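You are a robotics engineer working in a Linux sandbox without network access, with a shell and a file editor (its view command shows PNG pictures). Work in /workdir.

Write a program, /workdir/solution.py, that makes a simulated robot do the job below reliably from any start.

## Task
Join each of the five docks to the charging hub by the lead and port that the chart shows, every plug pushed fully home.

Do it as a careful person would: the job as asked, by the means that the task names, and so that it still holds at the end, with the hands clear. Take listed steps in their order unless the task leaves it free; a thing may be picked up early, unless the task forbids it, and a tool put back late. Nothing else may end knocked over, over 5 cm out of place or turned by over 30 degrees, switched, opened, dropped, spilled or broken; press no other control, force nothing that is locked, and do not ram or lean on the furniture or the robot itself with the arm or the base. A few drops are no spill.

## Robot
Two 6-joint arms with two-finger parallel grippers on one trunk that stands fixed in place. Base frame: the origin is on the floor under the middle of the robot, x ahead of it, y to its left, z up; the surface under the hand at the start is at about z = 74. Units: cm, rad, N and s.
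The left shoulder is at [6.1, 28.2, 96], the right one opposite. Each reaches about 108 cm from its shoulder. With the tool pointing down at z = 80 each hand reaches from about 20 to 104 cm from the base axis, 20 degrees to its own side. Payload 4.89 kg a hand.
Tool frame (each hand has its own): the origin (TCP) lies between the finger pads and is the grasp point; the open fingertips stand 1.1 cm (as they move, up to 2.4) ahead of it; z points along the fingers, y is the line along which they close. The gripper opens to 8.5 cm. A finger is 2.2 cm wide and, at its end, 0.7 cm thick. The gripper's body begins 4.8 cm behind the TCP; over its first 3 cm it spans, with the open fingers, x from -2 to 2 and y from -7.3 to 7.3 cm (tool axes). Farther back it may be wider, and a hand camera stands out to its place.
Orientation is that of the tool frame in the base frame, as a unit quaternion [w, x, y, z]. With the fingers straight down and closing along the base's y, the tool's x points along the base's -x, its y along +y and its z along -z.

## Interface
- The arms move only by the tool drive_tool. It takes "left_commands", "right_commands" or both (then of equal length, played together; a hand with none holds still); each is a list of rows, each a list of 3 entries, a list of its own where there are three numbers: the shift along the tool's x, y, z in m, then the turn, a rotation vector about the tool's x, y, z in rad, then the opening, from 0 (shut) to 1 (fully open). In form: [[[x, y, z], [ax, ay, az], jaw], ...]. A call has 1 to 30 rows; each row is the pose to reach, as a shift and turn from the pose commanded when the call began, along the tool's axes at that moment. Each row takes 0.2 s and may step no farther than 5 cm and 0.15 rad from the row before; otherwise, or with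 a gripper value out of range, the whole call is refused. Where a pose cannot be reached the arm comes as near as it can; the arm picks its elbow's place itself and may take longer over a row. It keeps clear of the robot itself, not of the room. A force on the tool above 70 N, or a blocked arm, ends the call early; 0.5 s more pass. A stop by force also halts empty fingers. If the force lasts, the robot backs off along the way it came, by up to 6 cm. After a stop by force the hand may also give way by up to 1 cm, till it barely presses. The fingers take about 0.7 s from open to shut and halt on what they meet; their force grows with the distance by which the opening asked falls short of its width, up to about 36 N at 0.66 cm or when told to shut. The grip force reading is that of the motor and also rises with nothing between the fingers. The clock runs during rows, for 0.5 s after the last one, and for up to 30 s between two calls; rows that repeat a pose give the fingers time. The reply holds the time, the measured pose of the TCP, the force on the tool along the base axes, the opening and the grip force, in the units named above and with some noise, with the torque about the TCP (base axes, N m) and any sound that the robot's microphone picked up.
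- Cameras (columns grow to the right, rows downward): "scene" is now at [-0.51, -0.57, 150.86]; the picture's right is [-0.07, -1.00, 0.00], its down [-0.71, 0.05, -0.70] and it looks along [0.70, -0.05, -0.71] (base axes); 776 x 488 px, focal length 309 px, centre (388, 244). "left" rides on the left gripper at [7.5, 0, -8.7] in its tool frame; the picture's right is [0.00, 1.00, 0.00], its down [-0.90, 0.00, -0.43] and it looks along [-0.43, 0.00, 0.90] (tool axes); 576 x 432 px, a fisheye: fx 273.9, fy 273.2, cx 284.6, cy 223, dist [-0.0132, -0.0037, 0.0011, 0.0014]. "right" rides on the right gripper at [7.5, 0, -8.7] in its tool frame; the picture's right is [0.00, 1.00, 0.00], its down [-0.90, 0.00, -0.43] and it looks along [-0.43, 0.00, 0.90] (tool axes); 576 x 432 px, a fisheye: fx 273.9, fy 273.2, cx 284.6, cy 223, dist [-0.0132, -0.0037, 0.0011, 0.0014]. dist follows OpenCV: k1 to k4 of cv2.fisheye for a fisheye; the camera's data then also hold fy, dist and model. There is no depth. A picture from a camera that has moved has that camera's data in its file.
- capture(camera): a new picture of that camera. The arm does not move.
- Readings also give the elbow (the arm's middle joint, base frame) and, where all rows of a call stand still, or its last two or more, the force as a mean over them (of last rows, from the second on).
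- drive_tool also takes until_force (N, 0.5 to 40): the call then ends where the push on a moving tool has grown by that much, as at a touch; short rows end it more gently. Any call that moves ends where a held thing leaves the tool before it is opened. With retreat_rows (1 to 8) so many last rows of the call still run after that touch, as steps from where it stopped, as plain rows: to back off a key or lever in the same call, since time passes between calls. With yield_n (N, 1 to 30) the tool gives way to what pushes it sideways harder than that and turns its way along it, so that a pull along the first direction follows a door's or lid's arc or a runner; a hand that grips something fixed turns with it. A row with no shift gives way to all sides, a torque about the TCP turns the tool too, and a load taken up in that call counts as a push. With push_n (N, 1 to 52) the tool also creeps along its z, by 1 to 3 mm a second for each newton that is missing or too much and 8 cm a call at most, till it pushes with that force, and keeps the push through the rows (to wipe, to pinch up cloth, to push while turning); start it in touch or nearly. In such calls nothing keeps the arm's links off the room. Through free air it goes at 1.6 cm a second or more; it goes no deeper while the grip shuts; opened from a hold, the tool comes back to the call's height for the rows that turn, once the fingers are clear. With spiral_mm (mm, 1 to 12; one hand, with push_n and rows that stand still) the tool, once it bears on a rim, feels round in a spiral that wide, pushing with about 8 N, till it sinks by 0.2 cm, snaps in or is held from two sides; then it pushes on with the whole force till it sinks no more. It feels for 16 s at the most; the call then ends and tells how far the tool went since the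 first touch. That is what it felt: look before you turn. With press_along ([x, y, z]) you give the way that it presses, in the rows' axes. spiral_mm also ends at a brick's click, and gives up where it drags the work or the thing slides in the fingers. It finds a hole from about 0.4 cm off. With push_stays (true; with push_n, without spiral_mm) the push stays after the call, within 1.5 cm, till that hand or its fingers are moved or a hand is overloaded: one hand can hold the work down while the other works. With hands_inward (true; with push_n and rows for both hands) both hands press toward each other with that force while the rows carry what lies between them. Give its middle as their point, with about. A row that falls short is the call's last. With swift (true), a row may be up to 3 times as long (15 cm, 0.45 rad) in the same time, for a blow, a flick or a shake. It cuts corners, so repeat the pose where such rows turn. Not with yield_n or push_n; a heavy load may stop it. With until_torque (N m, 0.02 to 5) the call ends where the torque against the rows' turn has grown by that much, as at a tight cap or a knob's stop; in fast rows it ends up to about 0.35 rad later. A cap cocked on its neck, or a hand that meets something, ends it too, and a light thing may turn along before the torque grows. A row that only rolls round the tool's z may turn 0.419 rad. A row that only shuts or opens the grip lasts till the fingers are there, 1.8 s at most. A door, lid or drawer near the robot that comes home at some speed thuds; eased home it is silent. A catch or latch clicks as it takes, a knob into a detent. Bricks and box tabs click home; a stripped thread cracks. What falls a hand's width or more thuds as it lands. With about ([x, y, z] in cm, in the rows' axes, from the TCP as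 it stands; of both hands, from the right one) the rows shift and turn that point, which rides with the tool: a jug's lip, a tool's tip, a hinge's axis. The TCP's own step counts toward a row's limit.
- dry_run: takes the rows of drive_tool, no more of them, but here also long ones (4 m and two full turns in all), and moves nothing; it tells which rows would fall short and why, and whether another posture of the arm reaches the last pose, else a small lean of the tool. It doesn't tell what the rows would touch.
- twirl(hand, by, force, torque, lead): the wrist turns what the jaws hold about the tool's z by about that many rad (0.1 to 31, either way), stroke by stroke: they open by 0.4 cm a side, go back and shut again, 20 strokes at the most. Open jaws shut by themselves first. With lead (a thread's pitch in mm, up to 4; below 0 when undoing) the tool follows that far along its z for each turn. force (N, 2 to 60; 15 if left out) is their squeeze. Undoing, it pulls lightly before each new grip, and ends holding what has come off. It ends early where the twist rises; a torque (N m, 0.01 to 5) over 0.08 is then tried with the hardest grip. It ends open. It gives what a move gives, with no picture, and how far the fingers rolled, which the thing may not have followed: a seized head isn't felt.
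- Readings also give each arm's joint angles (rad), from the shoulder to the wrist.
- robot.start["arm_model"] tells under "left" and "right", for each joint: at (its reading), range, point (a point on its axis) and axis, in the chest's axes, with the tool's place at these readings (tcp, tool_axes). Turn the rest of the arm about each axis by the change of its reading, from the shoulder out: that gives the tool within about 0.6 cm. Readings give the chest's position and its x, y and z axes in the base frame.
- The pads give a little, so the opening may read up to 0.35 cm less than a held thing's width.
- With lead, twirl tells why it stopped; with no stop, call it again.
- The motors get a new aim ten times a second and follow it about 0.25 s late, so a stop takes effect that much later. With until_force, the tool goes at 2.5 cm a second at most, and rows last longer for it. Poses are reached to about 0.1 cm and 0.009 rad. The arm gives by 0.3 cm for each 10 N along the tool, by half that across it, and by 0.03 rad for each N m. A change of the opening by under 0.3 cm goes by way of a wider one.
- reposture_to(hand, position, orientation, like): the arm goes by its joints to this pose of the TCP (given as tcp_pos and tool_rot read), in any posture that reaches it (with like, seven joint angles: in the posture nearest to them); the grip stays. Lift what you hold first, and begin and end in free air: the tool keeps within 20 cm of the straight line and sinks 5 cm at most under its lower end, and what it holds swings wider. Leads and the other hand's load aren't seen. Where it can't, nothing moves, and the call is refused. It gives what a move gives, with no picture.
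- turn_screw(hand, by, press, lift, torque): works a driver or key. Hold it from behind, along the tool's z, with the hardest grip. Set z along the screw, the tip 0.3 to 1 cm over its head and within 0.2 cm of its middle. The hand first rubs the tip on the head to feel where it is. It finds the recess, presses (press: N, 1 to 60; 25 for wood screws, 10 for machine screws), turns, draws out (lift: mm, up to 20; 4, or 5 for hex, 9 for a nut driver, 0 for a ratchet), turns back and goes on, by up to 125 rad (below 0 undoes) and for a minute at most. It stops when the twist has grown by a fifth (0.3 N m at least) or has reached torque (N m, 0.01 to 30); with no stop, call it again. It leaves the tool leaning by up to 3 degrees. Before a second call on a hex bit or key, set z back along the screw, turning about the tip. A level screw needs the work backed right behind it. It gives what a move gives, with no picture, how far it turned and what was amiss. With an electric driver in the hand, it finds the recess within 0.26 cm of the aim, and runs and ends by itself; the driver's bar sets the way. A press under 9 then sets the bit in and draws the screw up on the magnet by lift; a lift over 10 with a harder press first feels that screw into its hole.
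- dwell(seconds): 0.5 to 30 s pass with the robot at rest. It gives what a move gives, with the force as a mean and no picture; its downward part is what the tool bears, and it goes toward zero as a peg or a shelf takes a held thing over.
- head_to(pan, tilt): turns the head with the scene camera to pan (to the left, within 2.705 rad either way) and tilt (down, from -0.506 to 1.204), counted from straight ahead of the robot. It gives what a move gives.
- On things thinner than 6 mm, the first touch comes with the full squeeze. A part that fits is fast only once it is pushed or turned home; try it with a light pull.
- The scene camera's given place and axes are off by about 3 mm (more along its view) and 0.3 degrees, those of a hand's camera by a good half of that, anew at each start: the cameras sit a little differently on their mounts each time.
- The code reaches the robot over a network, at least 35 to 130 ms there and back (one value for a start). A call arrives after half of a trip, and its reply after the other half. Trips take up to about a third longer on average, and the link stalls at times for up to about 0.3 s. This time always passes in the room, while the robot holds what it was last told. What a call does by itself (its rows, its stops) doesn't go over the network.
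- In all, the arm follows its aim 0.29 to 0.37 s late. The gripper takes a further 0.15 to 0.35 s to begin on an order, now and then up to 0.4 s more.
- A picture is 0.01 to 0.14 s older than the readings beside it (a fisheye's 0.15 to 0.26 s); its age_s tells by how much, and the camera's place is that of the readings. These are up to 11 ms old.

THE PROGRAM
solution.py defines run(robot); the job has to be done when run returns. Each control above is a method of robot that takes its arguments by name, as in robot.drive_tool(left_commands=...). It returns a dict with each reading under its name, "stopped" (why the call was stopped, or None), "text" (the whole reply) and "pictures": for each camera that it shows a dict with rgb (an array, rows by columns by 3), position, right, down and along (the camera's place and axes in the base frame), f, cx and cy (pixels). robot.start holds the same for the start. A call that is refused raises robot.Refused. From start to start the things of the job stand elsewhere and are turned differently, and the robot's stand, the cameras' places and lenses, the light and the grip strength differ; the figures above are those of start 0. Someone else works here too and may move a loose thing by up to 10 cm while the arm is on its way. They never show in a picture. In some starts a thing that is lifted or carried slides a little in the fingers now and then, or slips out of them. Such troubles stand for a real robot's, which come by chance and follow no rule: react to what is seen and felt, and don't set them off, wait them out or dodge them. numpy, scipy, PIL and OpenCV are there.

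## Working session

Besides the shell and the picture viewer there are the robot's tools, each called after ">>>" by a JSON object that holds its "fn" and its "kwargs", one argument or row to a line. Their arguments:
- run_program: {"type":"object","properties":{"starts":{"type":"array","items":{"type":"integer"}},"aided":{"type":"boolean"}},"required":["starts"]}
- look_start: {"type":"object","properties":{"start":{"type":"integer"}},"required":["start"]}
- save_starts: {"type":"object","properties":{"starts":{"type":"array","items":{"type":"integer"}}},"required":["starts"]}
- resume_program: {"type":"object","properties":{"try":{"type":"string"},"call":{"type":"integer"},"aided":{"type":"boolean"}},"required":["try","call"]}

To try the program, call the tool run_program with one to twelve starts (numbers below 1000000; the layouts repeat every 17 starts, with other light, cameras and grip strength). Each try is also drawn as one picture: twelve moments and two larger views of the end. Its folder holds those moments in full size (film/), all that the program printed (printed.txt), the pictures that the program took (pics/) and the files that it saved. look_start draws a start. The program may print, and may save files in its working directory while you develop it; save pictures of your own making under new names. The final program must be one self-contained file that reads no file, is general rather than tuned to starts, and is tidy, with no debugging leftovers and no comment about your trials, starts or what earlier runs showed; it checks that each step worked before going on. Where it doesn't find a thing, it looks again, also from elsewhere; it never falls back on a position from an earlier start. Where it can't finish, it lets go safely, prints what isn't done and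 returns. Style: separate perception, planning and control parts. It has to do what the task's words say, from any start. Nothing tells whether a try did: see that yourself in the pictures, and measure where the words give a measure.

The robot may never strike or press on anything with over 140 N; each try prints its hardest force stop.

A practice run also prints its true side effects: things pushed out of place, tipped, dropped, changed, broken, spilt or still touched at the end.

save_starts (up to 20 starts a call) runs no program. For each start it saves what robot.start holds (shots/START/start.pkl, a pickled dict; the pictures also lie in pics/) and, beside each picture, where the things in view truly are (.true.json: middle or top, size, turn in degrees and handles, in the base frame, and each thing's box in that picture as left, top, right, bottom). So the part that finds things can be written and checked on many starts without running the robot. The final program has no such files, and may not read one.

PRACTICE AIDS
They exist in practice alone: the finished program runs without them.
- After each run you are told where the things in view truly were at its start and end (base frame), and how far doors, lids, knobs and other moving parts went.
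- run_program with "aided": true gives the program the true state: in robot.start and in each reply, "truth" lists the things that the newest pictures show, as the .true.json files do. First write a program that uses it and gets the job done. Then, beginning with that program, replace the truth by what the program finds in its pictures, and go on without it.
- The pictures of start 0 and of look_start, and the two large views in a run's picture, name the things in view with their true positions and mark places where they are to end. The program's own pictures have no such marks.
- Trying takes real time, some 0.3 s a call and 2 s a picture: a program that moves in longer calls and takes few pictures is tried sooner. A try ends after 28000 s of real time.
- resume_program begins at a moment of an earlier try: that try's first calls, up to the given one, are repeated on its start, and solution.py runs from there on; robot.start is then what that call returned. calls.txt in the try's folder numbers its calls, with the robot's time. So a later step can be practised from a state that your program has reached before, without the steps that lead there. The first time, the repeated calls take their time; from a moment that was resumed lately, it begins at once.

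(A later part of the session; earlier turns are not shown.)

>>> {"fn": "run_program", "kwargs": {
  "starts": [0,1,2,3,4,5,6,7,8,9,10,11],
  "aided": true
}}

```text
start 0: the program ran to its end; ended at 11 s after 34 calls; force stops 0; side effects: none; picture: runs/006_start0/film.png
truly, at the start (base frame, cm): yellow lead middle [61.5, 6.0, 74.2]; yellow wide plug middle [69.6, 15.5, 74.4], turned -59.0 degrees; yellow small plug middle [73.6, 8.6, 74.4], turned -59.0 degrees; blue lead middle [67.0, 28.8, 74.2]; blue wide plug middle [78.2, 34.3, 74.4], turned -82.0 degrees; blue small plug middle [79.1, 26.3, 74.4], turned -82.0 degrees; white lead middle [61.7, -20.5, 74.2]; white wide plug middle [70.3, -11.4, 74.4], turned -62.0 degrees; white small plug middle [74.0, -18.4, 74.4], turned -62.0 degrees; red lead middle [66.4, -5.2, 74.2]; red wide plug middle [77.1, 1.3, 74.4], turned -77.0 degrees; red small plug middle [78.8, -6.5, 74.4], turned -77.0 degrees; green lead middle [63.7, -32.7, 74.2]; green wide plug middle [74.8, -26.8, 74.4], turned -80.0 degrees; green small plug middle [76.0, -34.7, 74.4], turned -80.0 degrees
truly, at the end (base frame, cm): yellow lead middle [61.5, 6.0, 74.2]; yellow wide plug middle [69.6, 15.5, 74.4], turned -59.0 degrees; yellow small plug middle [73.6, 8.6, 74.4], turned -59.0 degrees; blue lead middle [67.0, 28.8, 74.2]; blue wide plug middle [78.2, 34.3, 74.4], turned -82.0 degrees; blue small plug middle [79.1, 26.3, 74.4], turned -82.0 degrees; white lead middle [61.7, -20.5, 74.2]; white wide plug middle [70.3, -11.4, 74.4], turned -62.0 degrees; white small plug middle [74.0, -18.4, 74.4], turned -62.0 degrees; red lead middle [66.4, -5.2, 74.2]; red wide plug middle [77.1, 1.3, 74.4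], turned -77.0 degrees; red small plug middle [78.8, -6.5, 74.4], turned -77.0 degrees; green lead middle [63.7, -32.7, 74.2]; green wide plug middle [74.8, -26.8, 74.4], turned -80.0 degrees; green small plug middle [76.0, -34.7, 74.4], turned -80.0 degrees
', 'pictures']
left [78, 0, 77] 1.5 every row is in reach ['every row is in reach', 'truth', 'pictures']
left [78, 0, 77] -1.5 every row is in reach ['every row is in reach', 'truth', 'pictures']
left [72, 30, 77] 2.8 every row is in reach ['every row is in reach', 'truth', 'pictures']
left [72, 30, 77] -2.8 every row is in reach ['every row is in reach', 'truth', 'pictures']
left [72, 0, 77] 2.8 left hand would fall short: row 1 (row 1: joint 6 at its end (1 is at the shoulder); short by 2.1 cm and 0.122 rad; no clear posture reaches the last pose from here; it does with the tool turned by [0.105, -0.227, -0.052] rad about the base axes) ['left hand would fall short', 'truth', 'pictures']
left [72, 0, 77] -2.8 every row is in reach ['every row is in reach', 'truth', 'pictures']
right [82, 10, 80] 0 every row is in reach ['every row is in reach', 'truth', 'pictures']
right [82, 20, 80] 0 right hand would fall short: row 1 (row 1: joint 3 at its end (1 is at the shoulder); short by 0.5 cm and 0.0 rad; no clear posture reaches the last pose from here; it does with the tool turned by [0.506, 0.0, 0.157] rad about the base axes) ['right hand would fall short', 'truth', 'pictures']
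right [82, 30, 80] 0 right hand would fall short: row 1 (row 1: joint 3 at its end (1 is at the shoulder); short by 8.3 cm and 0.017 rad; no clear posture reaches the last pose from here) ['right hand would fall short', 'truth', 'pictures']
right [82, -48, 80] 0 every row is in reach ['every row is in reach', 'truth', 'pictures']
right [78, -40, 77] 1.5 every row is in reach ['every row is in reach', 'truth', 'pictures']
right [78, -40, 77] -1.5 every row is in reach ['every row is in reach', 'truth', 'pictures']
right [78, 0, 77] 1.5 every row is in reach ['every row is in reach', 'truth', 'pictures']
right [78, 0, 77] -1.5 every row is in reach ['every row is in reach', 'truth', 'pictures']
right [72, -30, 77] 2.8 every row is in reach ['every row is in reach', 'truth', 'pictures']
right [72, -30, 77] -2.8 every row is in reach ['every row is in reach', 'truth', 'pictures']
right [72, 0, 77] 2.8 every row is in reach ['every row is in reach', 'truth', 'pictures']
right [72, 0, 77] -2.8 right hand would fall short: row 1 (row 1: joint 6 at its end (1 is at the shoulder); short by 2.0 cm and 0.122 rad; no clear posture reaches the last pose from here; it does with the tool turned by [-0.105, -0.227, 0.052] rad about the base axes) ['right hand would fall short', 'truth', 'pictures']

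start 1: the program ran to its end; ended at 10 s after 10 calls; force stops 0; side effects: none; picture: runs/006_start1/film.png
truly, at the start (base frame, cm): yellow lead middle [55.7, -8.1, 74.2]; yellow wide plug middle [66.5, -2.2, 74.4], turned -80.0 degrees; yellow small plug middle [68.2, -10.0, 74.4], turned -81.0 degrees; blue lead middle [47.1, 14.8, 74.2]; blue wide plug middle [58.9, 19.0, 74.4], turned -89.0 degrees; blue small plug middle [58.8, 11.0, 74.4], turned -89.0 degrees; white lead middle [53.4, -25.2, 74.2]; white wide plug middle [65.6, -22.3, 74.4], turned -95.0 degrees; white small plug middle [64.8, -30.2, 74.4], turned -95.0 degrees; red lead middle [56.2, -9.5, 74.4]; red wide plug middle [69.0, -6.3, 74.4], turned -91.0 degrees; red small plug middle [66.9, -14.2, 74.4], turned -93.0 degrees; green lead middle [53.7, -47.4, 74.2]; green wide plug middle [63.6, -39.7, 74.4], turned -71.0 degrees; green small plug middle [66.1, -47.3, 74.4], turned -71.0 degrees
truly, at the end (base frame, cm): yellow lead middle [55.7, -8.1, 74.2]; yellow wide plug middle [66.5, -2.2, 74.4], turned -80.0 degrees; yellow small plug middle [68.2, -10.0, 74.4], turned -81.0 degrees; blue lead middle [47.1, 14.8, 74.2]; blue wide plug middle [58.9, 19.0, 74.4], turned -89.0 degrees; blue small plug middle [58.8, 11.0, 74.4], turned -89.0 degrees; white lead middle [53.4, -25.2, 74.2]; white wide plug middle [65.6, -22.3, 74.4], turned -95.0 degrees; white small plug middle [64.8, -30.2, 74.4], turned -95.0 degrees; red lead middle [56.2, -9.5, 74.4]; red wide plug middle [69.0, -6.3, 74.4], turned -91.0 degrees; red small plug middle [66.9, -14.2, 74.4], turned -93.0 degrees; green lead middle [53.7, -47.4, 74.2]; green wide plug middle [63.6, -39.7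, 74.4], turned -71.0 degrees; green small plug middle [66.1, -47.3, 74.4], turned -71.0 degrees
L t 1.9 cmd [ 58.  24. 100.] err [0.07 0.07 0.28] rot [ 0.002 -0.    -0.004] F [-0.1, 1.0, -0.4] [0.33, 0.89, -0.31] T [0.03, 0.0, -0.04] w 8.51 0.1 []
R t 1.9 cmd [ 58. -22. 100.] err [ 0.01 -0.19  0.07] rot [ 0.     0.004 -0.002] F [0.5, 0.0, 0.1] [0.96, 0.69, 0.05] T [-0.01, -0.03, -0.04] w 8.53 0.0 []
L t 4.1 cmd [58. 22. 92.] err [-0.04  0.01 -0.13] rot [-0.003  0.001 -0.003] F [0.9, -0.4, -0.2] [0.06, 0.15, 0.98] T [0.01, -0.01, 0.04] w 8.51 0.0 []
R t 4.1 cmd [ 58. -18.  92.] err [0.06 0.01 0.02] rot [ 0.004  0.001 -0.   ] F [0.2, 0.8, -0.1] [-0.09, 0.07, 0.99] T [0.02, -0.01, 0.0] w 8.53 0.1 []
L t 6.7 cmd [ 72.   6. 106.] err [ 0.06 -0.14 -0.24] rot [ 0.001  0.001 -0.002] F [-0.5, -0.1, 0.4] [0.49, -0.37, 0.43] T [0.0, 0.04, 0.01] w 8.51 0.0 []
R t 6.7 cmd [ 45. -42. 100.] err [-0.03 -0.17  0.04] rot [-0.002 -0.002  0.004] F [0.2, 0.0, 0.0] [-1.1, -0.69, -0.03] T [0.01, 0.0, -0.02] w 8.53 0.1 []
L t 10.1 cmd [ 45.  44. 100.] err [-0.28  0.01 -0.41] rot [-0.002 -0.002 -0.002] F [-0.6, -0.3, -1.2] [-0.8, 0.78, -0.56] T [-0.03, 0.0, 0.0] w 8.51 0.1 []
R t 10.1 cmd [ 45. -42. 100.] err [-0.01 -0.19  0.09] rot [-0.002 -0.002  0.006] F [-0.1, 0.0, 0.1] [0.43, 0.16, -0.19] T [0.0, 0.02, -0.02] w 8.53 0.1 []

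start 2: the program ran to its end; ended at 10 s after 10 calls; force stops 0; side effects: none; picture: runs/006_start2/film.png
truly, at the start (base frame, cm): yellow lead middle [68.2, 13.0, 74.3]; yellow wide plug middle [80.4, 17.5, 74.4], turned -97.0 degrees; yellow small plug middle [79.3, 9.6, 74.4], turned -97.0 degrees; blue lead middle [56.3, 9.5, 74.2]; blue wide plug middle [65.9, 17.4, 74.4], turned -69.0 degrees; blue small plug middle [68.6, 9.9, 74.4], turned -69.0 degrees; white lead middle [65.4, -16.4, 74.2]; white wide plug middle [77.9, -15.6, 74.4], turned -105.0 degrees; white small plug middle [75.8, -23.3, 74.4], turned -105.0 degrees; red lead middle [67.1, -1.8, 74.2]; red wide plug middle [79.6, -0.8, 74.4], turned -104.0 degrees; red small plug middle [77.5, -8.6, 74.4], turned -104.0 degrees; green lead middle [65.9, -38.4, 74.2]; green wide plug middle [77.2, -33.1, 74.4], turned -83.0 degrees; green small plug middle [78.0, -41.1, 74.4], turned -83.0 degrees
truly, at the end (base frame, cm): yellow lead middle [68.2, 13.0, 74.3]; yellow wide plug middle [80.4, 17.5, 74.4], turned -97.0 degrees; yellow small plug middle [79.3, 9.6, 74.4], turned -97.0 degrees; blue lead middle [56.3, 9.5, 74.2]; blue wide plug middle [65.9, 17.4, 74.4], turned -69.0 degrees; blue small plug middle [68.6, 9.9, 74.4], turned -69.0 degrees; white lead middle [65.4, -16.4, 74.2]; white wide plug middle [77.9, -15.6, 74.4], turned -105.0 degrees; white small plug middle [75.8, -23.3, 74.4], turned -105.0 degrees; red lead middle [67.1, -1.8, 74.2]; red wide plug middle [79.6, -0.8, 74.4], turned -104.0 degrees; red small plug middle [77.5, -8.6, 74.4], turned -104.0 degrees; green lead middle [65.9, -38.4, 74.2]; green wide plug middle [77.2, -33.1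, 74.4], turned -83.0 degrees; green small plug middle [78.0, -41.1, 74.4], turned -83.0 degrees
L t 1.7 cmd [ 58.  24. 100.] err [-0.31  0.08 -0.15] rot [ 0. -0.  0.] F [0.0, 0.0, 0.4] [0.86, 0.47, -0.21] T [0.0, 0.0, 0.0] w 8.52 0.1 []
R t 1.7 cmd [ 58. -22. 100.] err [-0.11 -0.16 -0.16] rot [ 0.     0.002 -0.002] F [-0.3, -0.4, 0.0] [0.16, 0.57, -0.03] T [0.04, -0.01, -0.06] w 8.53 0.1 []
L t 4.0 cmd [58. 22. 92.] err [-0.14  0.    0.07] rot [-0.002 -0.002 -0.001] F [-0.1, 0.3, 0.4] [-0.14, 0.02, 0.52] T [-0.02, -0.03, 0.02] w 8.52 0.0 []
R t 4.0 cmd [ 58. -18.  92.] err [ 0.04 -0.06  0.05] rot [ 0.001  0.003 -0.002] F [-0.2, 0.0, -0.6] [0.08, -0.3, 0.86] T [0.03, 0.0, -0.01] w 8.53 0.1 []
L t 6.7 cmd [ 72.   6. 106.] err [-0.09  0.06 -0.03] rot [ 0.005  0.003 -0.002] F [-0.1, -0.6, -0.1] [0.48, -0.55, 0.16] T [0.0, 0.01, -0.01] w 8.52 0.0 []
R t 6.7 cmd [ 45. -42. 100.] err [ 0.01 -0.13 -0.22] rot [ 0.004 -0.004  0.   ] F [0.8, -0.5, -0.4] [-0.99, -0.54, 0.22] T [-0.02, -0.01, -0.04] w 8.53 0.0 []
L t 10.1 cmd [ 45.  44. 100.] err [-0.04  0.16 -0.03] rot [ 0.     0.002 -0.002] F [-0.7, -0.7, -0.3] [-0.97, 0.75, -0.48] T [0.02, -0.01, 0.0] w 8.52 0.1 []
R t 10.1 cmd [ 45. -42. 100.] err [ 0.01 -0.13 -0.22] rot [ 0.004 -0.004  0.   ] F [0.6, -0.8, -0.2] [-0.29, -0.22, -0.05] T [0.03, 0.03, 0.01] w 8.53 0.1 []

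start 3: the program ran to its end; ended at 10 s after 10 calls; force stops 0; side effects: none; picture: runs/006_start3/film.png
truly, at the start (base frame, cm): yellow lead middle [68.8, 19.5, 74.2]; yellow wide plug middle [81.2, 20.7, 74.4], turned -103.0 degrees; yellow small plug middle [79.3, 13.0, 74.4], turned -103.0 degrees; blue lead middle [58.9, 34.1, 74.2]; blue wide plug middle [69.9, 40.1, 74.4], turned -80.0 degrees; blue small plug middle [71.1, 32.2, 74.4], turned -80.0 degrees; white lead middle [59.0, -4.1, 74.3]; white wide plug middle [69.0, 3.5, 74.4], turned -71.0 degrees; white small plug middle [71.4, -4.1, 74.4], turned -71.0 degrees; red lead middle [68.3, -6.4, 74.2]; red wide plug middle [78.3, 1.0, 74.4], turned -72.0 degrees; red small plug middle [80.7, -6.6, 74.4], turned -72.0 degrees; green lead middle [61.3, -24.8, 74.2]; green wide plug middle [72.7, -19.6, 74.4], turned -84.0 degrees; green small plug middle [73.4, -27.6, 74.4], turned -84.0 degrees
truly, at the end (base frame, cm): yellow lead middle [68.8, 19.5, 74.2]; yellow wide plug middle [81.2, 20.7, 74.4], turned -103.0 degrees; yellow small plug middle [79.3, 13.0, 74.4], turned -103.0 degrees; blue lead middle [58.9, 34.1, 74.2]; blue wide plug middle [69.9, 40.1, 74.4], turned -80.0 degrees; blue small plug middle [71.1, 32.2, 74.4], turned -80.0 degrees; white lead middle [59.0, -4.1, 74.3]; white wide plug middle [69.0, 3.5, 74.4], turned -71.0 degrees; white small plug middle [71.4, -4.1, 74.4], turned -71.0 degrees; red lead middle [68.3, -6.4, 74.2]; red wide plug middle [78.3, 1.0, 74.4], turned -72.0 degrees; red small plug middle [80.7, -6.6, 74.4], turned -72.0 degrees; green lead middle [61.3, -24.8, 74.2]; green wide plug middle [72.7, -19.6, 74.4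], turned -84.0 degrees; green small plug middle [73.4, -27.6, 74.4], turned -84.0 degrees
L t 1.7 cmd [ 58.  24. 100.] err [ 0.01 -0.1  -0.01] rot [-0.002  0.002  0.002] F [0.4, 0.5, 0.1] [0.45, -0.2, -0.37] T [0.02, 0.0, 0.01] w 8.52 0.1 []
R t 1.7 cmd [ 58. -22. 100.] err [-0.04 -0.07  0.01] rot [-0.002  0.002 -0.   ] F [-0.2, -0.6, 0.2] [0.4, 0.23, -0.43] T [0.06, -0.03, -0.02] w 8.55 0.1 []
L t 3.8 cmd [58. 22. 92.] err [ 0.04  0.01 -0.02] rot [-0.002  0.001 -0.001] F [0.9, -0.8, -1.1] [-0.11, 0.03, 0.91] T [-0.01, 0.0, -0.02] w 8.52 0.1 []
R t 3.8 cmd [ 58. -18.  92.] err [ 0.14 -0.05  0.14] rot [0.    0.001 0.   ] F [-0.5, -0.2, 0.1] [-0.25, 0.04, 0.56] T [0.0, 0.0, -0.02] w 8.55 0.0 []
L t 6.4 cmd [ 72.   6. 106.] err [ 0.14 -0.05  0.17] rot [-0.002  0.001 -0.001] F [-0.1, -0.7, 0.1] [0.65, -0.56, 0.2] T [-0.02, -0.01, 0.02] w 8.52 0.1 []
R t 6.4 cmd [ 45. -42. 100.] err [-0.02 -0.1   0.09] rot [ 0.002 -0.     0.   ] F [-1.2, -0.5, 0.4] [-0.84, -0.8, 0.3] T [0.0, 0.0, 0.02] w 8.55 0.0 []
L t 9.7 cmd [ 45.  44. 100.] err [-0.35  0.14  0.04] rot [-0.002 -0.    -0.   ] F [-0.2, -0.5, 1.0] [-0.95, 0.8, -0.19] T [0.0, 0.01, 0.0] w 8.52 0.0 []
R t 9.7 cmd [ 45. -42. 100.] err [-0.02 -0.08  0.1 ] rot [ 0.002 -0.     0.   ] F [0.0, -0.9, 0.2] [0.47, -0.11, -0.03] T [-0.01, 0.0, 0.04] w 8.55 0.0 []

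start 4: the program ran to its end; ended at 10 s after 10 calls; force stops 0; side effects: none; picture: runs/006_start4/film.png
truly, at the start (base frame, cm): yellow lead middle [59.1, 18.2, 74.2]; yellow wide plug middle [70.8, 23.1, 74.4], turned -84.0 degrees; yellow small plug middle [70.9, 15.4, 74.4], turned -87.0 degrees; blue lead middle [54.8, 30.8, 74.4]; blue wide plug middle [65.4, 32.3, 74.5], turned 100.0 degrees; blue small plug middle [62.3, 20.8, 74.5], turned 38.0 degrees; white lead middle [50.6, -7.8, 74.2]; white wide plug middle [61.6, -2.0, 74.4], turned -81.0 degrees; white small plug middle [62.8, -9.9, 74.4], turned -81.0 degrees; red lead middle [61.1, 2.8, 74.2]; red wide plug middle [71.2, 9.5, 74.4], turned -70.0 degrees; red small plug middle [73.8, 1.9, 74.4], turned -70.0 degrees; green lead middle [53.1, -27.6, 74.2]; green wide plug middle [64.0, -21.5, 74.4], turned -79.0 degrees; green small plug middle [65.3, -29.3, 74.4], turned -79.0 degrees
truly, at the end (base frame, cm): yellow lead middle [59.1, 18.2, 74.2]; yellow wide plug middle [70.8, 23.1, 74.4], turned -84.0 degrees; yellow small plug middle [70.9, 15.4, 74.4], turned -87.0 degrees; blue lead middle [54.8, 30.8, 74.4]; blue wide plug middle [65.4, 32.3, 74.5], turned 100.0 degrees; blue small plug middle [62.3, 20.8, 74.5], turned 38.0 degrees; white lead middle [50.6, -7.8, 74.2]; white wide plug middle [61.6, -2.0, 74.4], turned -81.0 degrees; white small plug middle [62.8, -9.9, 74.4], turned -81.0 degrees; red lead middle [61.1, 2.8, 74.2]; red wide plug middle [71.2, 9.5, 74.4], turned -70.0 degrees; red small plug middle [73.8, 1.9, 74.4], turned -70.0 degrees; green lead middle [53.1, -27.6, 74.2]; green wide plug middle [64.0, -21.5, 74.4], turned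 -79.0 degrees; green small plug middle [65.3, -29.3, 74.4], turned -79.0 degrees
L t 1.8 cmd [ 58.  24. 100.] err [-0.04 -0.07  0.08] rot [ 0.002 -0.     0.002] F [-0.2, -0.4, -0.2] [0.17, -0.31, -0.34] T [0.01, -0.04, 0.0] w 8.54 0.0 []
R t 1.8 cmd [ 58. -22. 100.] err [ 0.08 -0.02  0.05] rot [0.004 0.002 0.   ] F [-0.8, 0.4, -0.4] [0.87, -0.65, -0.39] T [0.02, 0.02, 0.02] w 8.52 0.1 []
L t 4.0 cmd [58. 22. 92.] err [-0.03 -0.06 -0.03] rot [-0.001 -0.002  0.002] F [-0.2, 0.3, 0.8] [-0.02, 0.03, 1.03] T [0.03, -0.02, 0.0] w 8.54 0.0 []
R t 4.0 cmd [ 58. -18.  92.] err [ 0.04 -0.13  0.02] rot [-0.002  0.005 -0.001] F [0.8, 0.3, 1.0] [0.12, 0.21, 0.73] T [0.0, -0.03, 0.03] w 8.52 0.0 []
L t 6.7 cmd [ 72.   6. 106.] err [-0.04 -0.01  0.  ] rot [ 0.001 -0.001 -0.002] F [0.3, 0.9, 0.9] [0.7, -0.49, 0.21] T [0.01, 0.02, -0.02] w 8.54 0.1 []
R t 6.7 cmd [ 45. -42. 100.] err [-0.03  0.02  0.07] rot [-0.002  0.004  0.004] F [0.2, 0.3, 0.9] [-1.02, -0.64, -0.11] T [0.05, 0.0, 0.01] w 8.52 0.0 []
L t 10.1 cmd [ 45.  44. 100.] err [ 0.   -0.06 -0.04] rot [ 0. -0.  0.] F [0.0, 0.8, 0.4] [-1.0, 0.75, -0.06] T [0.03, 0.02, 0.0] w 8.54 0.0 []
R t 10.1 cmd [ 45. -42. 100.] err [-0.01  0.05  0.08] rot [-0.002  0.004  0.004] F [-1.1, 0.0, -0.7] [-0.15, -0.25, -0.1] T [-0.01, 0.0, 0.0] w 8.52 0.0 []

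start 5: the program ran to its end; ended at 10 s after 10 calls; force stops 0; side effects: none; picture: runs/006_start5/film.png
truly, at the start (base frame, cm): yellow lead middle [55.8, 9.0, 74.4]; yellow wide plug middle [65.8, 16.0, 74.5], turned -74.0 degrees; yellow small plug middle [68.4, 8.5, 74.5], turned -75.0 degrees; blue lead middle [59.8, 37.7, 74.2]; blue wide plug middle [72.3, 36.9, 74.4], turned -113.0 degrees; blue small plug middle [69.1, 29.5, 74.4], turned -113.0 degrees; white lead middle [61.2, -10.1, 74.2]; white wide plug middle [73.7, -9.1, 74.4], turned -104.0 degrees; white small plug middle [71.6, -16.8, 74.4], turned -104.0 degrees; red lead middle [62.2, 11.1, 74.2]; red wide plug middle [74.7, 10.7, 74.4], turned -111.0 degrees; red small plug middle [71.7, 3.2, 74.4], turned -111.0 degrees; green lead middle [52.7, -37.1, 74.2]; green wide plug middle [59.5, -26.6, 74.4], turned -52.0 degrees; green small plug middle [64.3, -33.0, 74.4], turned -52.0 degrees
truly, at the end (base frame, cm): yellow lead middle [55.8, 9.0, 74.4]; yellow wide plug middle [65.8, 16.0, 74.5], turned -74.0 degrees; yellow small plug middle [68.4, 8.5, 74.5], turned -75.0 degrees; blue lead middle [59.8, 37.7, 74.2]; blue wide plug middle [72.3, 36.9, 74.4], turned -113.0 degrees; blue small plug middle [69.1, 29.5, 74.4], turned -113.0 degrees; white lead middle [61.2, -10.1, 74.2]; white wide plug middle [73.7, -9.1, 74.4], turned -104.0 degrees; white small plug middle [71.6, -16.8, 74.4], turned -104.0 degrees; red lead middle [62.2, 11.1, 74.2]; red wide plug middle [74.7, 10.7, 74.4], turned -111.0 degrees; red small plug middle [71.7, 3.2, 74.4], turned -111.0 degrees; green lead middle [52.7, -37.1, 74.2]; green wide plug middle [59.5, -26.6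, 74.4], turned -52.0 degrees; green small plug middle [64.3, -33.0, 74.4], turned -52.0 degrees
L t 1.5 cmd [ 58.  24. 100.] err [-0.03 -0.08 -0.01] rot [ 0.004  0.002 -0.002] F [0.2, 1.1, 0.8] [0.82, 0.57, -0.49] T [0.0, 0.01, -0.01] w 8.52 0.1 []
R t 1.5 cmd [ 58. -22. 100.] err [-0.01 -0.04  0.  ] rot [0.    0.002 0.   ] F [0.0, 0.1, 0.6] [-0.14, -0.42, 0.01] T [0.03, 0.02, -0.01] w 8.53 0.1 []
L t 3.9 cmd [58. 22. 92.] err [-0.1  -0.06 -0.03] rot [0.    0.001 0.   ] F [-0.5, -0.4, -0.7] [-0.13, 0.32, 0.92] T [0.03, -0.01, 0.04] w 8.52 0.0 []
R t 3.9 cmd [ 58. -18.  92.] err [-0.06  0.02 -0.05] rot [ 0.    -0.002  0.   ] F [0.5, 0.5, 0.4] [0.14, 0.2, 0.76] T [0.02, 0.03, -0.03] w 8.53 0.1 []
L t 6.7 cmd [ 72.   6. 106.] err [-0.08 -0.01  0.  ] rot [0.002 0.002 0.001] F [0.3, 0.3, 0.5] [0.43, -0.52, -0.02] T [0.0, 0.0, -0.02] w 8.52 0.1 []
R t 6.7 cmd [ 45. -42. 100.] err [-0.08 -0.08 -0.05] rot [-0.002 -0.004 -0.002] F [-0.6, -0.1, 0.0] [-0.67, -0.49, -0.05] T [0.01, 0.0, -0.01] w 8.53 0.0 []
L t 10.1 cmd [ 45.  44. 100.] err [ 0.01  0.05 -0.06] rot [ 0.002 -0.002 -0.006] F [-0.1, 0.6, 0.8] [-0.41, 0.55, -0.18] T [-0.01, 0.01, 0.01] w 8.52 0.1 []
R t 10.1 cmd [ 45. -42. 100.] err [-0.06 -0.02 -0.06] rot [-0.002 -0.004 -0.   ] F [0.7, -0.2, -0.2] [-0.42, -0.09, 0.04] T [-0.05, -0.01, -0.02] w 8.53 0.1 []

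start 6: the program ran to its end; ended at 10 s after 10 calls; force stops 0; side effects: none; picture: runs/006_start6/film.png
truly, at the start (base frame, cm): yellow lead middle [54.1, 17.5, 74.3]; yellow wide plug middle [65.1, 26.4, 74.4], turned -63.0 degrees; yellow small plug middle [64.5, 17.7, 74.5], turned -60.0 degrees; blue lead middle [61.2, 42.8, 74.2]; blue wide plug middle [73.5, 40.8, 74.4], turned -118.0 degrees; blue small plug middle [69.7, 33.8, 74.4], turned -118.0 degrees; white lead middle [53.2, -4.3, 74.2]; white wide plug middle [64.5, 1.2, 74.4], turned -83.0 degrees; white small plug middle [65.4, -6.8, 74.4], turned -83.0 degrees; red lead middle [62.0, 9.7, 74.2]; red wide plug middle [74.2, 11.3, 74.4], turned -101.0 degrees; red small plug middle [72.9, 3.5, 74.4], turned -102.0 degrees; green lead middle [54.5, -21.9, 74.2]; green wide plug middle [65.4, -15.8, 74.4], turned -79.0 degrees; green small plug middle [66.8, -23.6, 74.4], turned -79.0 degrees
truly, at the end (base frame, cm): yellow lead middle [54.1, 17.5, 74.3]; yellow wide plug middle [65.1, 26.4, 74.4], turned -63.0 degrees; yellow small plug middle [64.5, 17.7, 74.5], turned -60.0 degrees; blue lead middle [61.2, 42.8, 74.2]; blue wide plug middle [73.5, 40.8, 74.4], turned -118.0 degrees; blue small plug middle [69.7, 33.8, 74.4], turned -118.0 degrees; white lead middle [53.2, -4.3, 74.2]; white wide plug middle [64.5, 1.2, 74.4], turned -83.0 degrees; white small plug middle [65.4, -6.8, 74.4], turned -83.0 degrees; red lead middle [62.0, 9.7, 74.2]; red wide plug middle [74.2, 11.3, 74.4], turned -101.0 degrees; red small plug middle [72.9, 3.5, 74.4], turned -102.0 degrees; green lead middle [54.5, -21.9, 74.2]; green wide plug middle [65.4, -15.8, 74.4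], turned -79.0 degrees; green small plug middle [66.8, -23.6, 74.4], turned -79.0 degrees
L t 1.6 cmd [ 58.  24. 100.] err [-0.27 -0.24 -0.16] rot [0.002 0.002 0.002] F [-0.7, 0.0, -0.2] [0.53, -0.54, -0.23] T [0.02, 0.0, -0.02] w 8.53 0.0 []
R t 1.6 cmd [ 58. -22. 100.] err [ 0.07 -0.14  0.02] rot [0.002 0.004 0.   ] F [0.4, 0.2, 0.2] [0.0, -0.55, -0.15] T [0.02, 0.04, 0.01] w 8.51 0.0 []
L t 3.9 cmd [58. 22. 92.] err [-0.11 -0.01 -0.3 ] rot [-0.002  0.001 -0.001] F [-0.1, -0.1, 0.6] [-0.17, -0.13, 0.72] T [-0.02, 0.03, 0.0] w 8.53 0.1 []
R t 3.9 cmd [ 58. -18.  92.] err [-0.11 -0.18  0.  ] rot [ 0.001 -0.002 -0.002] F [-0.4, -0.4, -0.1] [-0.16, -0.02, 0.76] T [0.0, -0.01, -0.01] w 8.51 0.1 []
L t 6.5 cmd [ 72.   6. 106.] err [-0.37  0.1  -0.04] rot [ 0.    -0.001  0.004] F [0.0, -0.5, 0.0] [0.14, -0.48, 0.37] T [-0.02, 0.0, -0.03] w 8.53 0.0 []
R t 6.5 cmd [ 45. -42. 100.] err [-0.02 -0.05 -0.38] rot [ 0.     0.002 -0.004] F [-0.3, -0.5, -0.1] [-1.19, -0.65, 0.2] T [-0.01, 0.01, 0.01] w 8.51 0.1 []
L t 9.9 cmd [ 45.  44. 100.] err [ 0.   -0.15 -0.27] rot [-0.006 -0.004 -0.002] F [-0.3, -0.1, -0.5] [-0.62, 1.05, 0.08] T [-0.04, 0.0, -0.03] w 8.53 0.1 []
R t 9.9 cmd [ 45. -42. 100.] err [ 0.   -0.02 -0.38] rot [ 0.     0.002 -0.004] F [-0.4, -0.5, 0.6] [0.0, -0.12, 0.02] T [0.03, 0.0, -0.04] w 8.51 0.0 []

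start 7: the program ran to its end; ended at 10 s after 10 calls; force stops 0; side effects: none; picture: runs/006_start7/film.png
truly, at the start (base frame, cm): yellow lead middle [57.8, 17.9, 74.2]; yellow wide plug middle [70.3, 18.8, 74.4], turned -104.0 degrees; yellow small plug middle [68.2, 11.1, 74.4], turned -104.0 degrees; blue lead middle [52.3, 30.6, 74.2]; blue wide plug middle [64.5, 33.4, 74.4], turned -96.0 degrees; blue small plug middle [63.6, 25.5, 74.4], turned -96.0 degrees; white lead middle [51.4, -6.3, 74.2]; white wide plug middle [62.2, -0.1, 74.4], turned -79.0 degrees; white small plug middle [63.7, -8.0, 74.4], turned -79.0 degrees; red lead middle [63.4, 3.3, 74.4]; red wide plug middle [75.8, 3.9, 74.4], turned -107.0 degrees; red small plug middle [73.3, -3.7, 74.4], turned -107.0 degrees; green lead middle [49.3, -17.3, 74.2]; green wide plug middle [61.8, -16.3, 74.4], turned -104.0 degrees; green small plug middle [59.7, -24.0, 74.4], turned -104.0 degrees
truly, at the end (base frame, cm): yellow lead middle [57.8, 17.9, 74.2]; yellow wide plug middle [70.3, 18.8, 74.4], turned -104.0 degrees; yellow small plug middle [68.2, 11.1, 74.4], turned -104.0 degrees; blue lead middle [52.3, 30.6, 74.2]; blue wide plug middle [64.5, 33.4, 74.4], turned -96.0 degrees; blue small plug middle [63.6, 25.5, 74.4], turned -96.0 degrees; white lead middle [51.4, -6.3, 74.2]; white wide plug middle [62.2, -0.1, 74.4], turned -79.0 degrees; white small plug middle [63.7, -8.0, 74.4], turned -79.0 degrees; red lead middle [63.4, 3.3, 74.4]; red wide plug middle [75.8, 3.9, 74.4], turned -107.0 degrees; red small plug middle [73.3, -3.7, 74.4], turned -107.0 degrees; green lead middle [49.3, -17.3, 74.2]; green wide plug middle [61.8, -16.3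, 74.4], turned -104.0 degrees; green small plug middle [59.7, -24.0, 74.4], turned -104.0 degrees
L t 1.9 cmd [ 58.  24. 100.] err [-0.13  0.08  0.09] rot [-0.002 -0.002  0.002] F [-0.2, 0.6, -0.3] [0.0, -0.6, -0.73] T [-0.02, -0.01, 0.0] w 8.52 0.1 []
R t 1.9 cmd [ 58. -22. 100.] err [ 0.05 -0.18  0.06] rot [ 0. -0.  0.] F [-0.1, -0.3, 0.0] [0.61, -0.35, -0.29] T [0.01, 0.02, 0.02] w 8.52 0.1 []
L t 4.1 cmd [58. 22. 92.] err [ 0.08  0.09 -0.06] rot [-0.003 -0.002  0.003] F [-0.5, 0.7, -0.8] [-0.31, 0.02, 0.64] T [-0.01, -0.03, -0.01] w 8.52 0.0 []
R t 4.1 cmd [ 58. -18.  92.] err [ 0.06 -0.09 -0.07] rot [ 0.001  0.    -0.002] F [-0.8, 0.2, -0.3] [-0.13, -0.14, 0.96] T [-0.01, 0.01, 0.02] w 8.52 0.0 []
L t 6.6 cmd [ 72.   6. 106.] err [-0.09  0.08 -0.04] rot [-0.003  0.001  0.001] F [0.1, 0.3, 0.0] [0.51, -0.59, 0.0] T [0.02, 0.03, 0.03] w 8.52 0.0 []
R t 6.6 cmd [ 45. -42. 100.] err [0.06 0.13 0.21] rot [ 0.002  0.002 -0.002] F [0.2, 0.1, -0.2] [-0.71, -0.82, 0.2] T [0.0, -0.01, 0.0] w 8.52 0.0 []
L t 10.0 cmd [ 45.  44. 100.] err [ 0.13 -0.14  0.03] rot [-0.004 -0.002 -0.   ] F [0.2, 0.6, -0.4] [-0.81, 0.72, -0.3] T [0.02, 0.01, 0.0] w 8.52 0.0 []
R t 10.0 cmd [ 45. -42. 100.] err [0.05 0.13 0.22] rot [0.002 0.002 0.   ] F [0.1, 0.2, -0.4] [0.21, -0.04, 0.36] T [0.03, 0.0, -0.01] w 8.52 0.3 []

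start 8: the program ran to its end; ended at 10 s after 10 calls; force stops 0; side effects: none; picture: runs/006_start8/film.png
truly, at the start (base frame, cm): yellow lead middle [60.9, 3.5, 74.2]; yellow wide plug middle [73.3, 4.7, 74.4], turned -103.0 degrees; yellow small plug middle [71.4, -3.1, 74.4], turned -103.0 degrees; blue lead middle [59.7, 20.1, 74.2]; blue wide plug middle [72.1, 18.6, 74.4], turned -116.0 degrees; blue small plug middle [68.5, 11.4, 74.4], turned -116.0 degrees; white lead middle [62.0, -16.9, 74.2]; white wide plug middle [74.5, -16.6, 74.4], turned -107.0 degrees; white small plug middle [72.0, -24.2, 74.4], turned -107.0 degrees; red lead middle [67.3, -1.4, 74.3]; red wide plug middle [79.8, 3.3, 74.4], turned -104.0 degrees; red small plug middle [77.7, -4.4, 74.4], turned -104.0 degrees; green lead middle [62.2, -30.5, 74.2]; green wide plug middle [74.7, -30.6, 74.4], turned -109.0 degrees; green small plug middle [72.0, -38.2, 74.4], turned -109.0 degrees
truly, at the end (base frame, cm): yellow lead middle [60.9, 3.5, 74.2]; yellow wide plug middle [73.3, 4.7, 74.4], turned -103.0 degrees; yellow small plug middle [71.4, -3.1, 74.4], turned -103.0 degrees; blue lead middle [59.7, 20.1, 74.2]; blue wide plug middle [72.1, 18.6, 74.4], turned -116.0 degrees; blue small plug middle [68.5, 11.4, 74.4], turned -116.0 degrees; white lead middle [62.0, -16.9, 74.2]; white wide plug middle [74.5, -16.6, 74.4], turned -107.0 degrees; white small plug middle [72.0, -24.2, 74.4], turned -107.0 degrees; red lead middle [67.3, -1.4, 74.3]; red wide plug middle [79.8, 3.3, 74.4], turned -104.0 degrees; red small plug middle [77.7, -4.4, 74.4], turned -104.0 degrees; green lead middle [62.2, -30.5, 74.2]; green wide plug middle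 [74.7, -30.6, 74.4], turned -109.0 degrees; green small plug middle [72.0, -38.2, 74.4], turned -109.0 degrees
L t 1.7 cmd [ 58.  24. 100.] err [-0.11  0.34 -0.15] rot [0.    0.002 0.   ] F [-0.2, -0.2, -0.8] [-0.24, -0.2, 0.02] T [-0.01, 0.01, 0.05] w 8.5 0.2 []
R t 1.7 cmd [ 58. -22. 100.] err [-0.06 -0.02  0.06] rot [-0.002 -0.    -0.   ] F [-0.1, -0.4, -0.1] [0.76, 0.2, -0.41] T [-0.01, -0.01, -0.02] w 8.53 0.1 []
L t 4.0 cmd [58. 22. 92.] err [-0.04  0.09 -0.02] rot [0.002 0.001 0.001] F [-0.1, 0.5, -0.1] [0.12, 0.15, 0.85] T [0.01, 0.03, -0.02] w 8.5 0.0 []
R t 4.0 cmd [ 58. -18.  92.] err [-0.02  0.02  0.01] rot [ 0.001 -0.002 -0.002] F [-0.3, 0.4, 0.0] [0.14, 0.06, 0.86] T [-0.01, -0.02, 0.01] w 8.53 0.1 []
L t 6.8 cmd [ 72.   6. 106.] err [ 0.09 -0.03 -0.21] rot [-0.002  0.001  0.004] F [0.2, 0.0, -0.2] [0.48, -0.63, -0.01] T [-0.01, -0.03, -0.01] w 8.5 0.1 []
R t 6.8 cmd [ 45. -42. 100.] err [ 0.02  0.08 -0.07] rot [-0.    -0.     0.002] F [-0.3, 0.1, -0.1] [-0.9, -0.37, 0.13] T [0.0, 0.0, 0.0] w 8.53 0.0 []
L t 10.2 cmd [ 45.  44. 100.] err [ 0.09 -0.13 -0.34] rot [-0.    -0.     0.004] F [-0.4, -0.2, 0.7] [-0.7, 0.49, -0.58] T [0.03, 0.0, -0.02] w 8.5 0.1 []
R t 10.2 cmd [ 45. -42. 100.] err [ 0.06  0.1  -0.1 ] rot [-0.    -0.     0.002] F [0.6, -0.3, -1.0] [-0.15, -0.11, -0.23] T [0.01, 0.01, 0.01] w 8.53 0.1 []

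start 9: the program ran to its end; ended at 10 s after 10 calls; force stops 0; side effects: none; picture: runs/006_start9/film.png
truly, at the start (base frame, cm): yellow lead middle [55.8, 17.0, 74.2]; yellow wide plug middle [67.4, 21.7, 74.4], turned -87.0 degrees; yellow small plug middle [67.7, 13.7, 74.4], turned -87.0 degrees; blue lead middle [47.6, 30.7, 74.2]; blue wide plug middle [59.7, 33.7, 74.4], turned -95.0 degrees; blue small plug middle [59.0, 25.8, 74.4], turned -95.0 degrees; white lead middle [49.3, -2.3, 74.2]; white wide plug middle [61.2, -1.5, 74.4], turned -103.0 degrees; white small plug middle [60.1, -9.0, 74.4], turned -103.0 degrees; red lead middle [54.9, -1.8, 74.3]; red wide plug middle [66.4, 3.2, 74.4], turned -85.0 degrees; red small plug middle [67.0, -4.8, 74.4], turned -85.0 degrees; green lead middle [58.3, -27.2, 74.2]; green wide plug middle [70.6, -24.8, 74.4], turned -98.0 degrees; green small plug middle [69.4, -32.7, 74.4], turned -98.0 degrees
truly, at the end (base frame, cm): yellow lead middle [55.8, 17.0, 74.2]; yellow wide plug middle [67.4, 21.7, 74.4], turned -87.0 degrees; yellow small plug middle [67.7, 13.7, 74.4], turned -87.0 degrees; blue lead middle [47.6, 30.7, 74.2]; blue wide plug middle [59.7, 33.7, 74.4], turned -95.0 degrees; blue small plug middle [59.0, 25.8, 74.4], turned -95.0 degrees; white lead middle [49.3, -2.3, 74.2]; white wide plug middle [61.2, -1.5, 74.4], turned -103.0 degrees; white small plug middle [60.1, -9.0, 74.4], turned -103.0 degrees; red lead middle [54.9, -1.8, 74.3]; red wide plug middle [66.4, 3.2, 74.4], turned -85.0 degrees; red small plug middle [67.0, -4.8, 74.4], turned -85.0 degrees; green lead middle [58.3, -27.2, 74.2]; green wide plug middle [70.6, -24.8, 74.4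], turned -98.0 degrees; green small plug middle [69.4, -32.7, 74.4], turned -98.0 degrees
L t 1.7 cmd [ 58.  24. 100.] err [0.06 0.   0.03] rot [-0.    -0.     0.002] F [0.1, -0.4, 1.1] [-0.01, -0.29, -0.29] T [0.0, 0.0, 0.02] w 8.52 0.0 []
R t 1.7 cmd [ 58. -22. 100.] err [ 0.08  0.06 -0.12] rot [ 0.004  0.002 -0.002] F [0.0, 0.3, 1.3] [0.29, 0.13, -0.69] T [-0.01, -0.01, 0.0] w 8.53 0.0 []
L t 4.1 cmd [58. 22. 92.] err [0.01 0.   0.07] rot [0.    0.001 0.   ] F [0.4, 0.8, -0.6] [0.09, 0.09, 0.82] T [-0.02, 0.01, 0.0] w 8.52 0.1 []
R t 4.1 cmd [ 58. -18.  92.] err [ 0.01  0.04 -0.08] rot [ 0.004 -0.002 -0.   ] F [-0.4, 0.2, 0.3] [0.07, -0.04, 0.84] T [0.0, 0.03, 0.0] w 8.53 0.1 []
L t 6.8 cmd [ 72.   6. 106.] err [-0.1   0.02  0.06] rot [0.002 0.001 0.001] F [0.0, -0.7, 0.2] [0.79, -0.15, 0.34] T [0.03, 0.01, -0.04] w 8.52 0.1 []
R t 6.8 cmd [ 45. -42. 100.] err [-0.09  0.08 -0.09] rot [-0.    -0.002  0.002] F [0.0, 0.4, 0.2] [-1.04, -1.03, -0.12] T [-0.04, 0.0, 0.02] w 8.53 0.1 []
L t 10.3 cmd [ 45.  44. 100.] err [ 0.   -0.05  0.  ] rot [-0.002 -0.    -0.   ] F [-0.7, 0.2, -0.4] [-0.97, 0.95, -0.16] T [-0.02, -0.05, 0.01] w 8.52 0.1 []
R t 10.3 cmd [ 45. -42. 100.] err [-0.07  0.11 -0.09] rot [-0.    -0.002  0.002] F [0.4, -0.9, 0.4] [0.06, 0.21, -0.05] T [0.0, 0.0, 0.0] w 8.53 0.0 []

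start 10: the program ran to its end; ended at 10 s after 10 calls; force stops 0; side effects: none; picture: runs/006_start10/film.png
truly, at the start (base frame, cm): yellow lead middle [58.3, 18.5, 74.2]; yellow wide plug middle [69.3, 24.5, 74.4], turned -80.0 degrees; yellow small plug middle [70.5, 16.6, 74.4], turned -80.0 degrees; blue lead middle [58.5, 31.5, 74.2]; blue wide plug middle [68.0, 39.6, 74.4], turned -68.0 degrees; blue small plug middle [70.8, 32.1, 74.4], turned -68.0 degrees; white lead middle [63.9, 1.3, 74.2]; white wide plug middle [75.6, 5.6, 74.4], turned -89.0 degrees; white small plug middle [75.7, -2.4, 74.4], turned -89.0 degrees; red lead middle [57.1, 4.2, 74.3]; red wide plug middle [69.4, 6.9, 74.4], turned -96.0 degrees; red small plug middle [68.1, -1.0, 74.4], turned -96.0 degrees; green lead middle [48.7, -19.7, 74.2]; green wide plug middle [61.2, -19.4, 74.4], turned -107.0 degrees; green small plug middle [58.7, -27.0, 74.4], turned -107.0 degrees
truly, at the end (base frame, cm): yellow lead middle [58.3, 18.5, 74.2]; yellow wide plug middle [69.3, 24.5, 74.4], turned -80.0 degrees; yellow small plug middle [70.5, 16.6, 74.4], turned -80.0 degrees; blue lead middle [58.5, 31.5, 74.2]; blue wide plug middle [68.0, 39.6, 74.4], turned -68.0 degrees; blue small plug middle [70.8, 32.1, 74.4], turned -68.0 degrees; white lead middle [63.9, 1.3, 74.2]; white wide plug middle [75.6, 5.6, 74.4], turned -89.0 degrees; white small plug middle [75.7, -2.4, 74.4], turned -89.0 degrees; red lead middle [57.1, 4.2, 74.3]; red wide plug middle [69.4, 6.9, 74.4], turned -96.0 degrees; red small plug middle [68.1, -1.0, 74.4], turned -96.0 degrees; green lead middle [48.7, -19.7, 74.2]; green wide plug middle [61.2, -19.4, 74.4], turned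 -107.0 degrees; green small plug middle [58.7, -27.0, 74.4], turned -107.0 degrees
L t 1.7 cmd [ 58.  24. 100.] err [ 0.06  0.02 -0.1 ] rot [-0.002  0.004 -0.   ] F [0.6, -0.2, -0.5] [0.2, -0.3, -0.53] T [0.02, 0.0, -0.02] w 8.52 0.1 []
R t 1.7 cmd [ 58. -22. 100.] err [-0.12 -0.01 -0.18] rot [0.002 0.004 0.002] F [-0.1, -0.9, -0.2] [0.71, -0.5, -0.05] T [-0.02, 0.02, 0.01] w 8.51 0.0 []
L t 3.9 cmd [58. 22. 92.] err [0.01 0.01 0.07] rot [-0.004  0.001 -0.001] F [-0.4, 0.3, -0.9] [-0.04, -0.08, 1.19] T [0.0, 0.0, -0.01] w 8.52 0.0 []
R t 3.9 cmd [ 58. -18.  92.] err [ 0.01 -0.11 -0.18] rot [0.    0.001 0.   ] F [0.6, 0.5, -0.7] [0.09, 0.32, 0.17] T [-0.01, 0.02, 0.04] w 8.51 0.1 []
L t 6.6 cmd [ 72.   6. 106.] err [-0.01  0.06  0.08] rot [ 0.002  0.001 -0.004] F [0.7, 0.2, 0.1] [0.78, -0.49, 0.33] T [0.01, -0.01, -0.01] w 8.52 0.1 []
R t 6.6 cmd [ 45. -42. 100.] err [-0.17  0.07  0.01] rot [ 0.004 -0.002  0.002] F [0.4, 0.1, 0.7] [-0.66, -0.52, 0.12] T [-0.01, -0.01, 0.01] w 8.51 0.1 []
L t 9.9 cmd [ 45.  44. 100.] err [-0.07 -0.2   0.08] rot [-0.004 -0.002 -0.004] F [0.2, -0.8, 0.7] [-0.63, 0.55, -0.48] T [-0.01, -0.03, 0.04] w 8.52 0.1 []
R t 9.9 cmd [ 45. -42. 100.] err [-0.17  0.09  0.02] rot [ 0.004 -0.002  0.002] F [-0.1, -0.9, 0.1] [0.03, -0.04, -0.09] T [0.06, -0.02, 0.02] w 8.51 0.2 []

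start 11: the program ran to its end; ended at 10 s after 10 calls; force stops 0; side effects: none; picture: runs/006_start11/film.png
truly, at the start (base frame, cm): yellow lead middle [50.6, 13.6, 74.3]; yellow wide plug middle [63.3, 17.7, 74.4], turned -86.0 degrees; yellow small plug middle [61.5, 10.0, 74.4], turned -87.0 degrees; blue lead middle [58.0, 31.2, 74.2]; blue wide plug middle [70.0, 34.8, 74.4], turned -92.0 degrees; blue small plug middle [69.5, 26.8, 74.4], turned -92.0 degrees; white lead middle [51.8, -17.6, 74.2]; white wide plug middle [61.8, -10.1, 74.4], turned -72.0 degrees; white small plug middle [64.2, -17.7, 74.4], turned -72.0 degrees; red lead middle [57.6, 10.5, 74.2]; red wide plug middle [70.5, 12.0, 74.4], turned -101.0 degrees; red small plug middle [67.8, 4.2, 74.4], turned -98.0 degrees; green lead middle [52.0, -30.6, 74.2]; green wide plug middle [64.0, -27.0, 74.4], turned -92.0 degrees; green small plug middle [63.6, -34.9, 74.4], turned -92.0 degrees
truly, at the end (base frame, cm): yellow lead middle [50.6, 13.6, 74.3]; yellow wide plug middle [63.3, 17.7, 74.4], turned -86.0 degrees; yellow small plug middle [61.5, 10.0, 74.4], turned -87.0 degrees; blue lead middle [58.0, 31.2, 74.2]; blue wide plug middle [70.0, 34.8, 74.4], turned -92.0 degrees; blue small plug middle [69.5, 26.8, 74.4], turned -92.0 degrees; white lead middle [51.8, -17.6, 74.2]; white wide plug middle [61.8, -10.1, 74.4], turned -72.0 degrees; white small plug middle [64.2, -17.7, 74.4], turned -72.0 degrees; red lead middle [57.6, 10.5, 74.2]; red wide plug middle [70.5, 12.0, 74.4], turned -101.0 degrees; red small plug middle [67.8, 4.2, 74.4], turned -98.0 degrees; green lead middle [52.0, -30.6, 74.2]; green wide plug middle [64.0, -27.0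, 74.4], turned -92.0 degrees; green small plug middle [63.6, -34.9, 74.4], turned -92.0 degrees
L t 1.6 cmd [ 58.  24. 100.] err [-0.16  0.03  0.02] rot [-0.002 -0.    -0.   ] F [0.0, -0.2, 0.3] [0.32, 0.06, -0.4] T [0.03, -0.03, -0.03] w 8.53 0.1 []
R t 1.6 cmd [ 58. -22. 100.] err [-0.04  0.06 -0.06] rot [0.004 0.002 0.   ] F [-0.5, 0.1, -0.7] [0.61, -0.06, -0.46] T [0.03, -0.01, 0.02] w 8.53 0.0 []
L t 3.8 cmd [58. 22. 92.] err [ 0.   -0.09 -0.02] rot [ 0.001  0.003 -0.002] F [0.0, -0.1, -0.2] [0.02, -0.35, 0.75] T [-0.02, -0.03, -0.02] w 8.53 0.0 []
R t 3.8 cmd [ 58. -18.  92.] err [ 0.02 -0.08 -0.13] rot [0.002 0.003 0.001] F [-0.2, 0.0, -0.7] [0.08, 0.05, 0.93] T [0.01, -0.01, 0.03] w 8.53 0.0 []
L t 6.3 cmd [ 72.   6. 106.] err [0.13 0.16 0.  ] rot [0.002 0.001 0.001] F [0.7, -0.6, 0.3] [0.46, -0.54, 0.4] T [0.03, -0.04, 0.0] w 8.53 0.0 []
R t 6.3 cmd [ 45. -42. 100.] err [-0.15  0.03  0.31] rot [ 0.002 -0.002  0.004] F [-0.1, 0.0, -1.1] [-0.93, -0.65, -0.19] T [0.01, -0.03, 0.0] w 8.53 0.1 []
L t 9.6 cmd [ 45.  44. 100.] err [0.03 0.14 0.25] rot [ 0.    -0.002 -0.002] F [-0.7, 0.2, 1.3] [-0.87, 0.63, -0.3] T [0.01, -0.02, 0.02] w 8.53 0.0 []
R t 9.6 cmd [ 45. -42. 100.] err [-0.14  0.04  0.32] rot [ 0.002 -0.002  0.004] F [0.4, 0.3, -0.5] [-0.03, 0.05, 0.08] T [-0.03, -0.01, 0.0] w 8.53 0.0 []
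```

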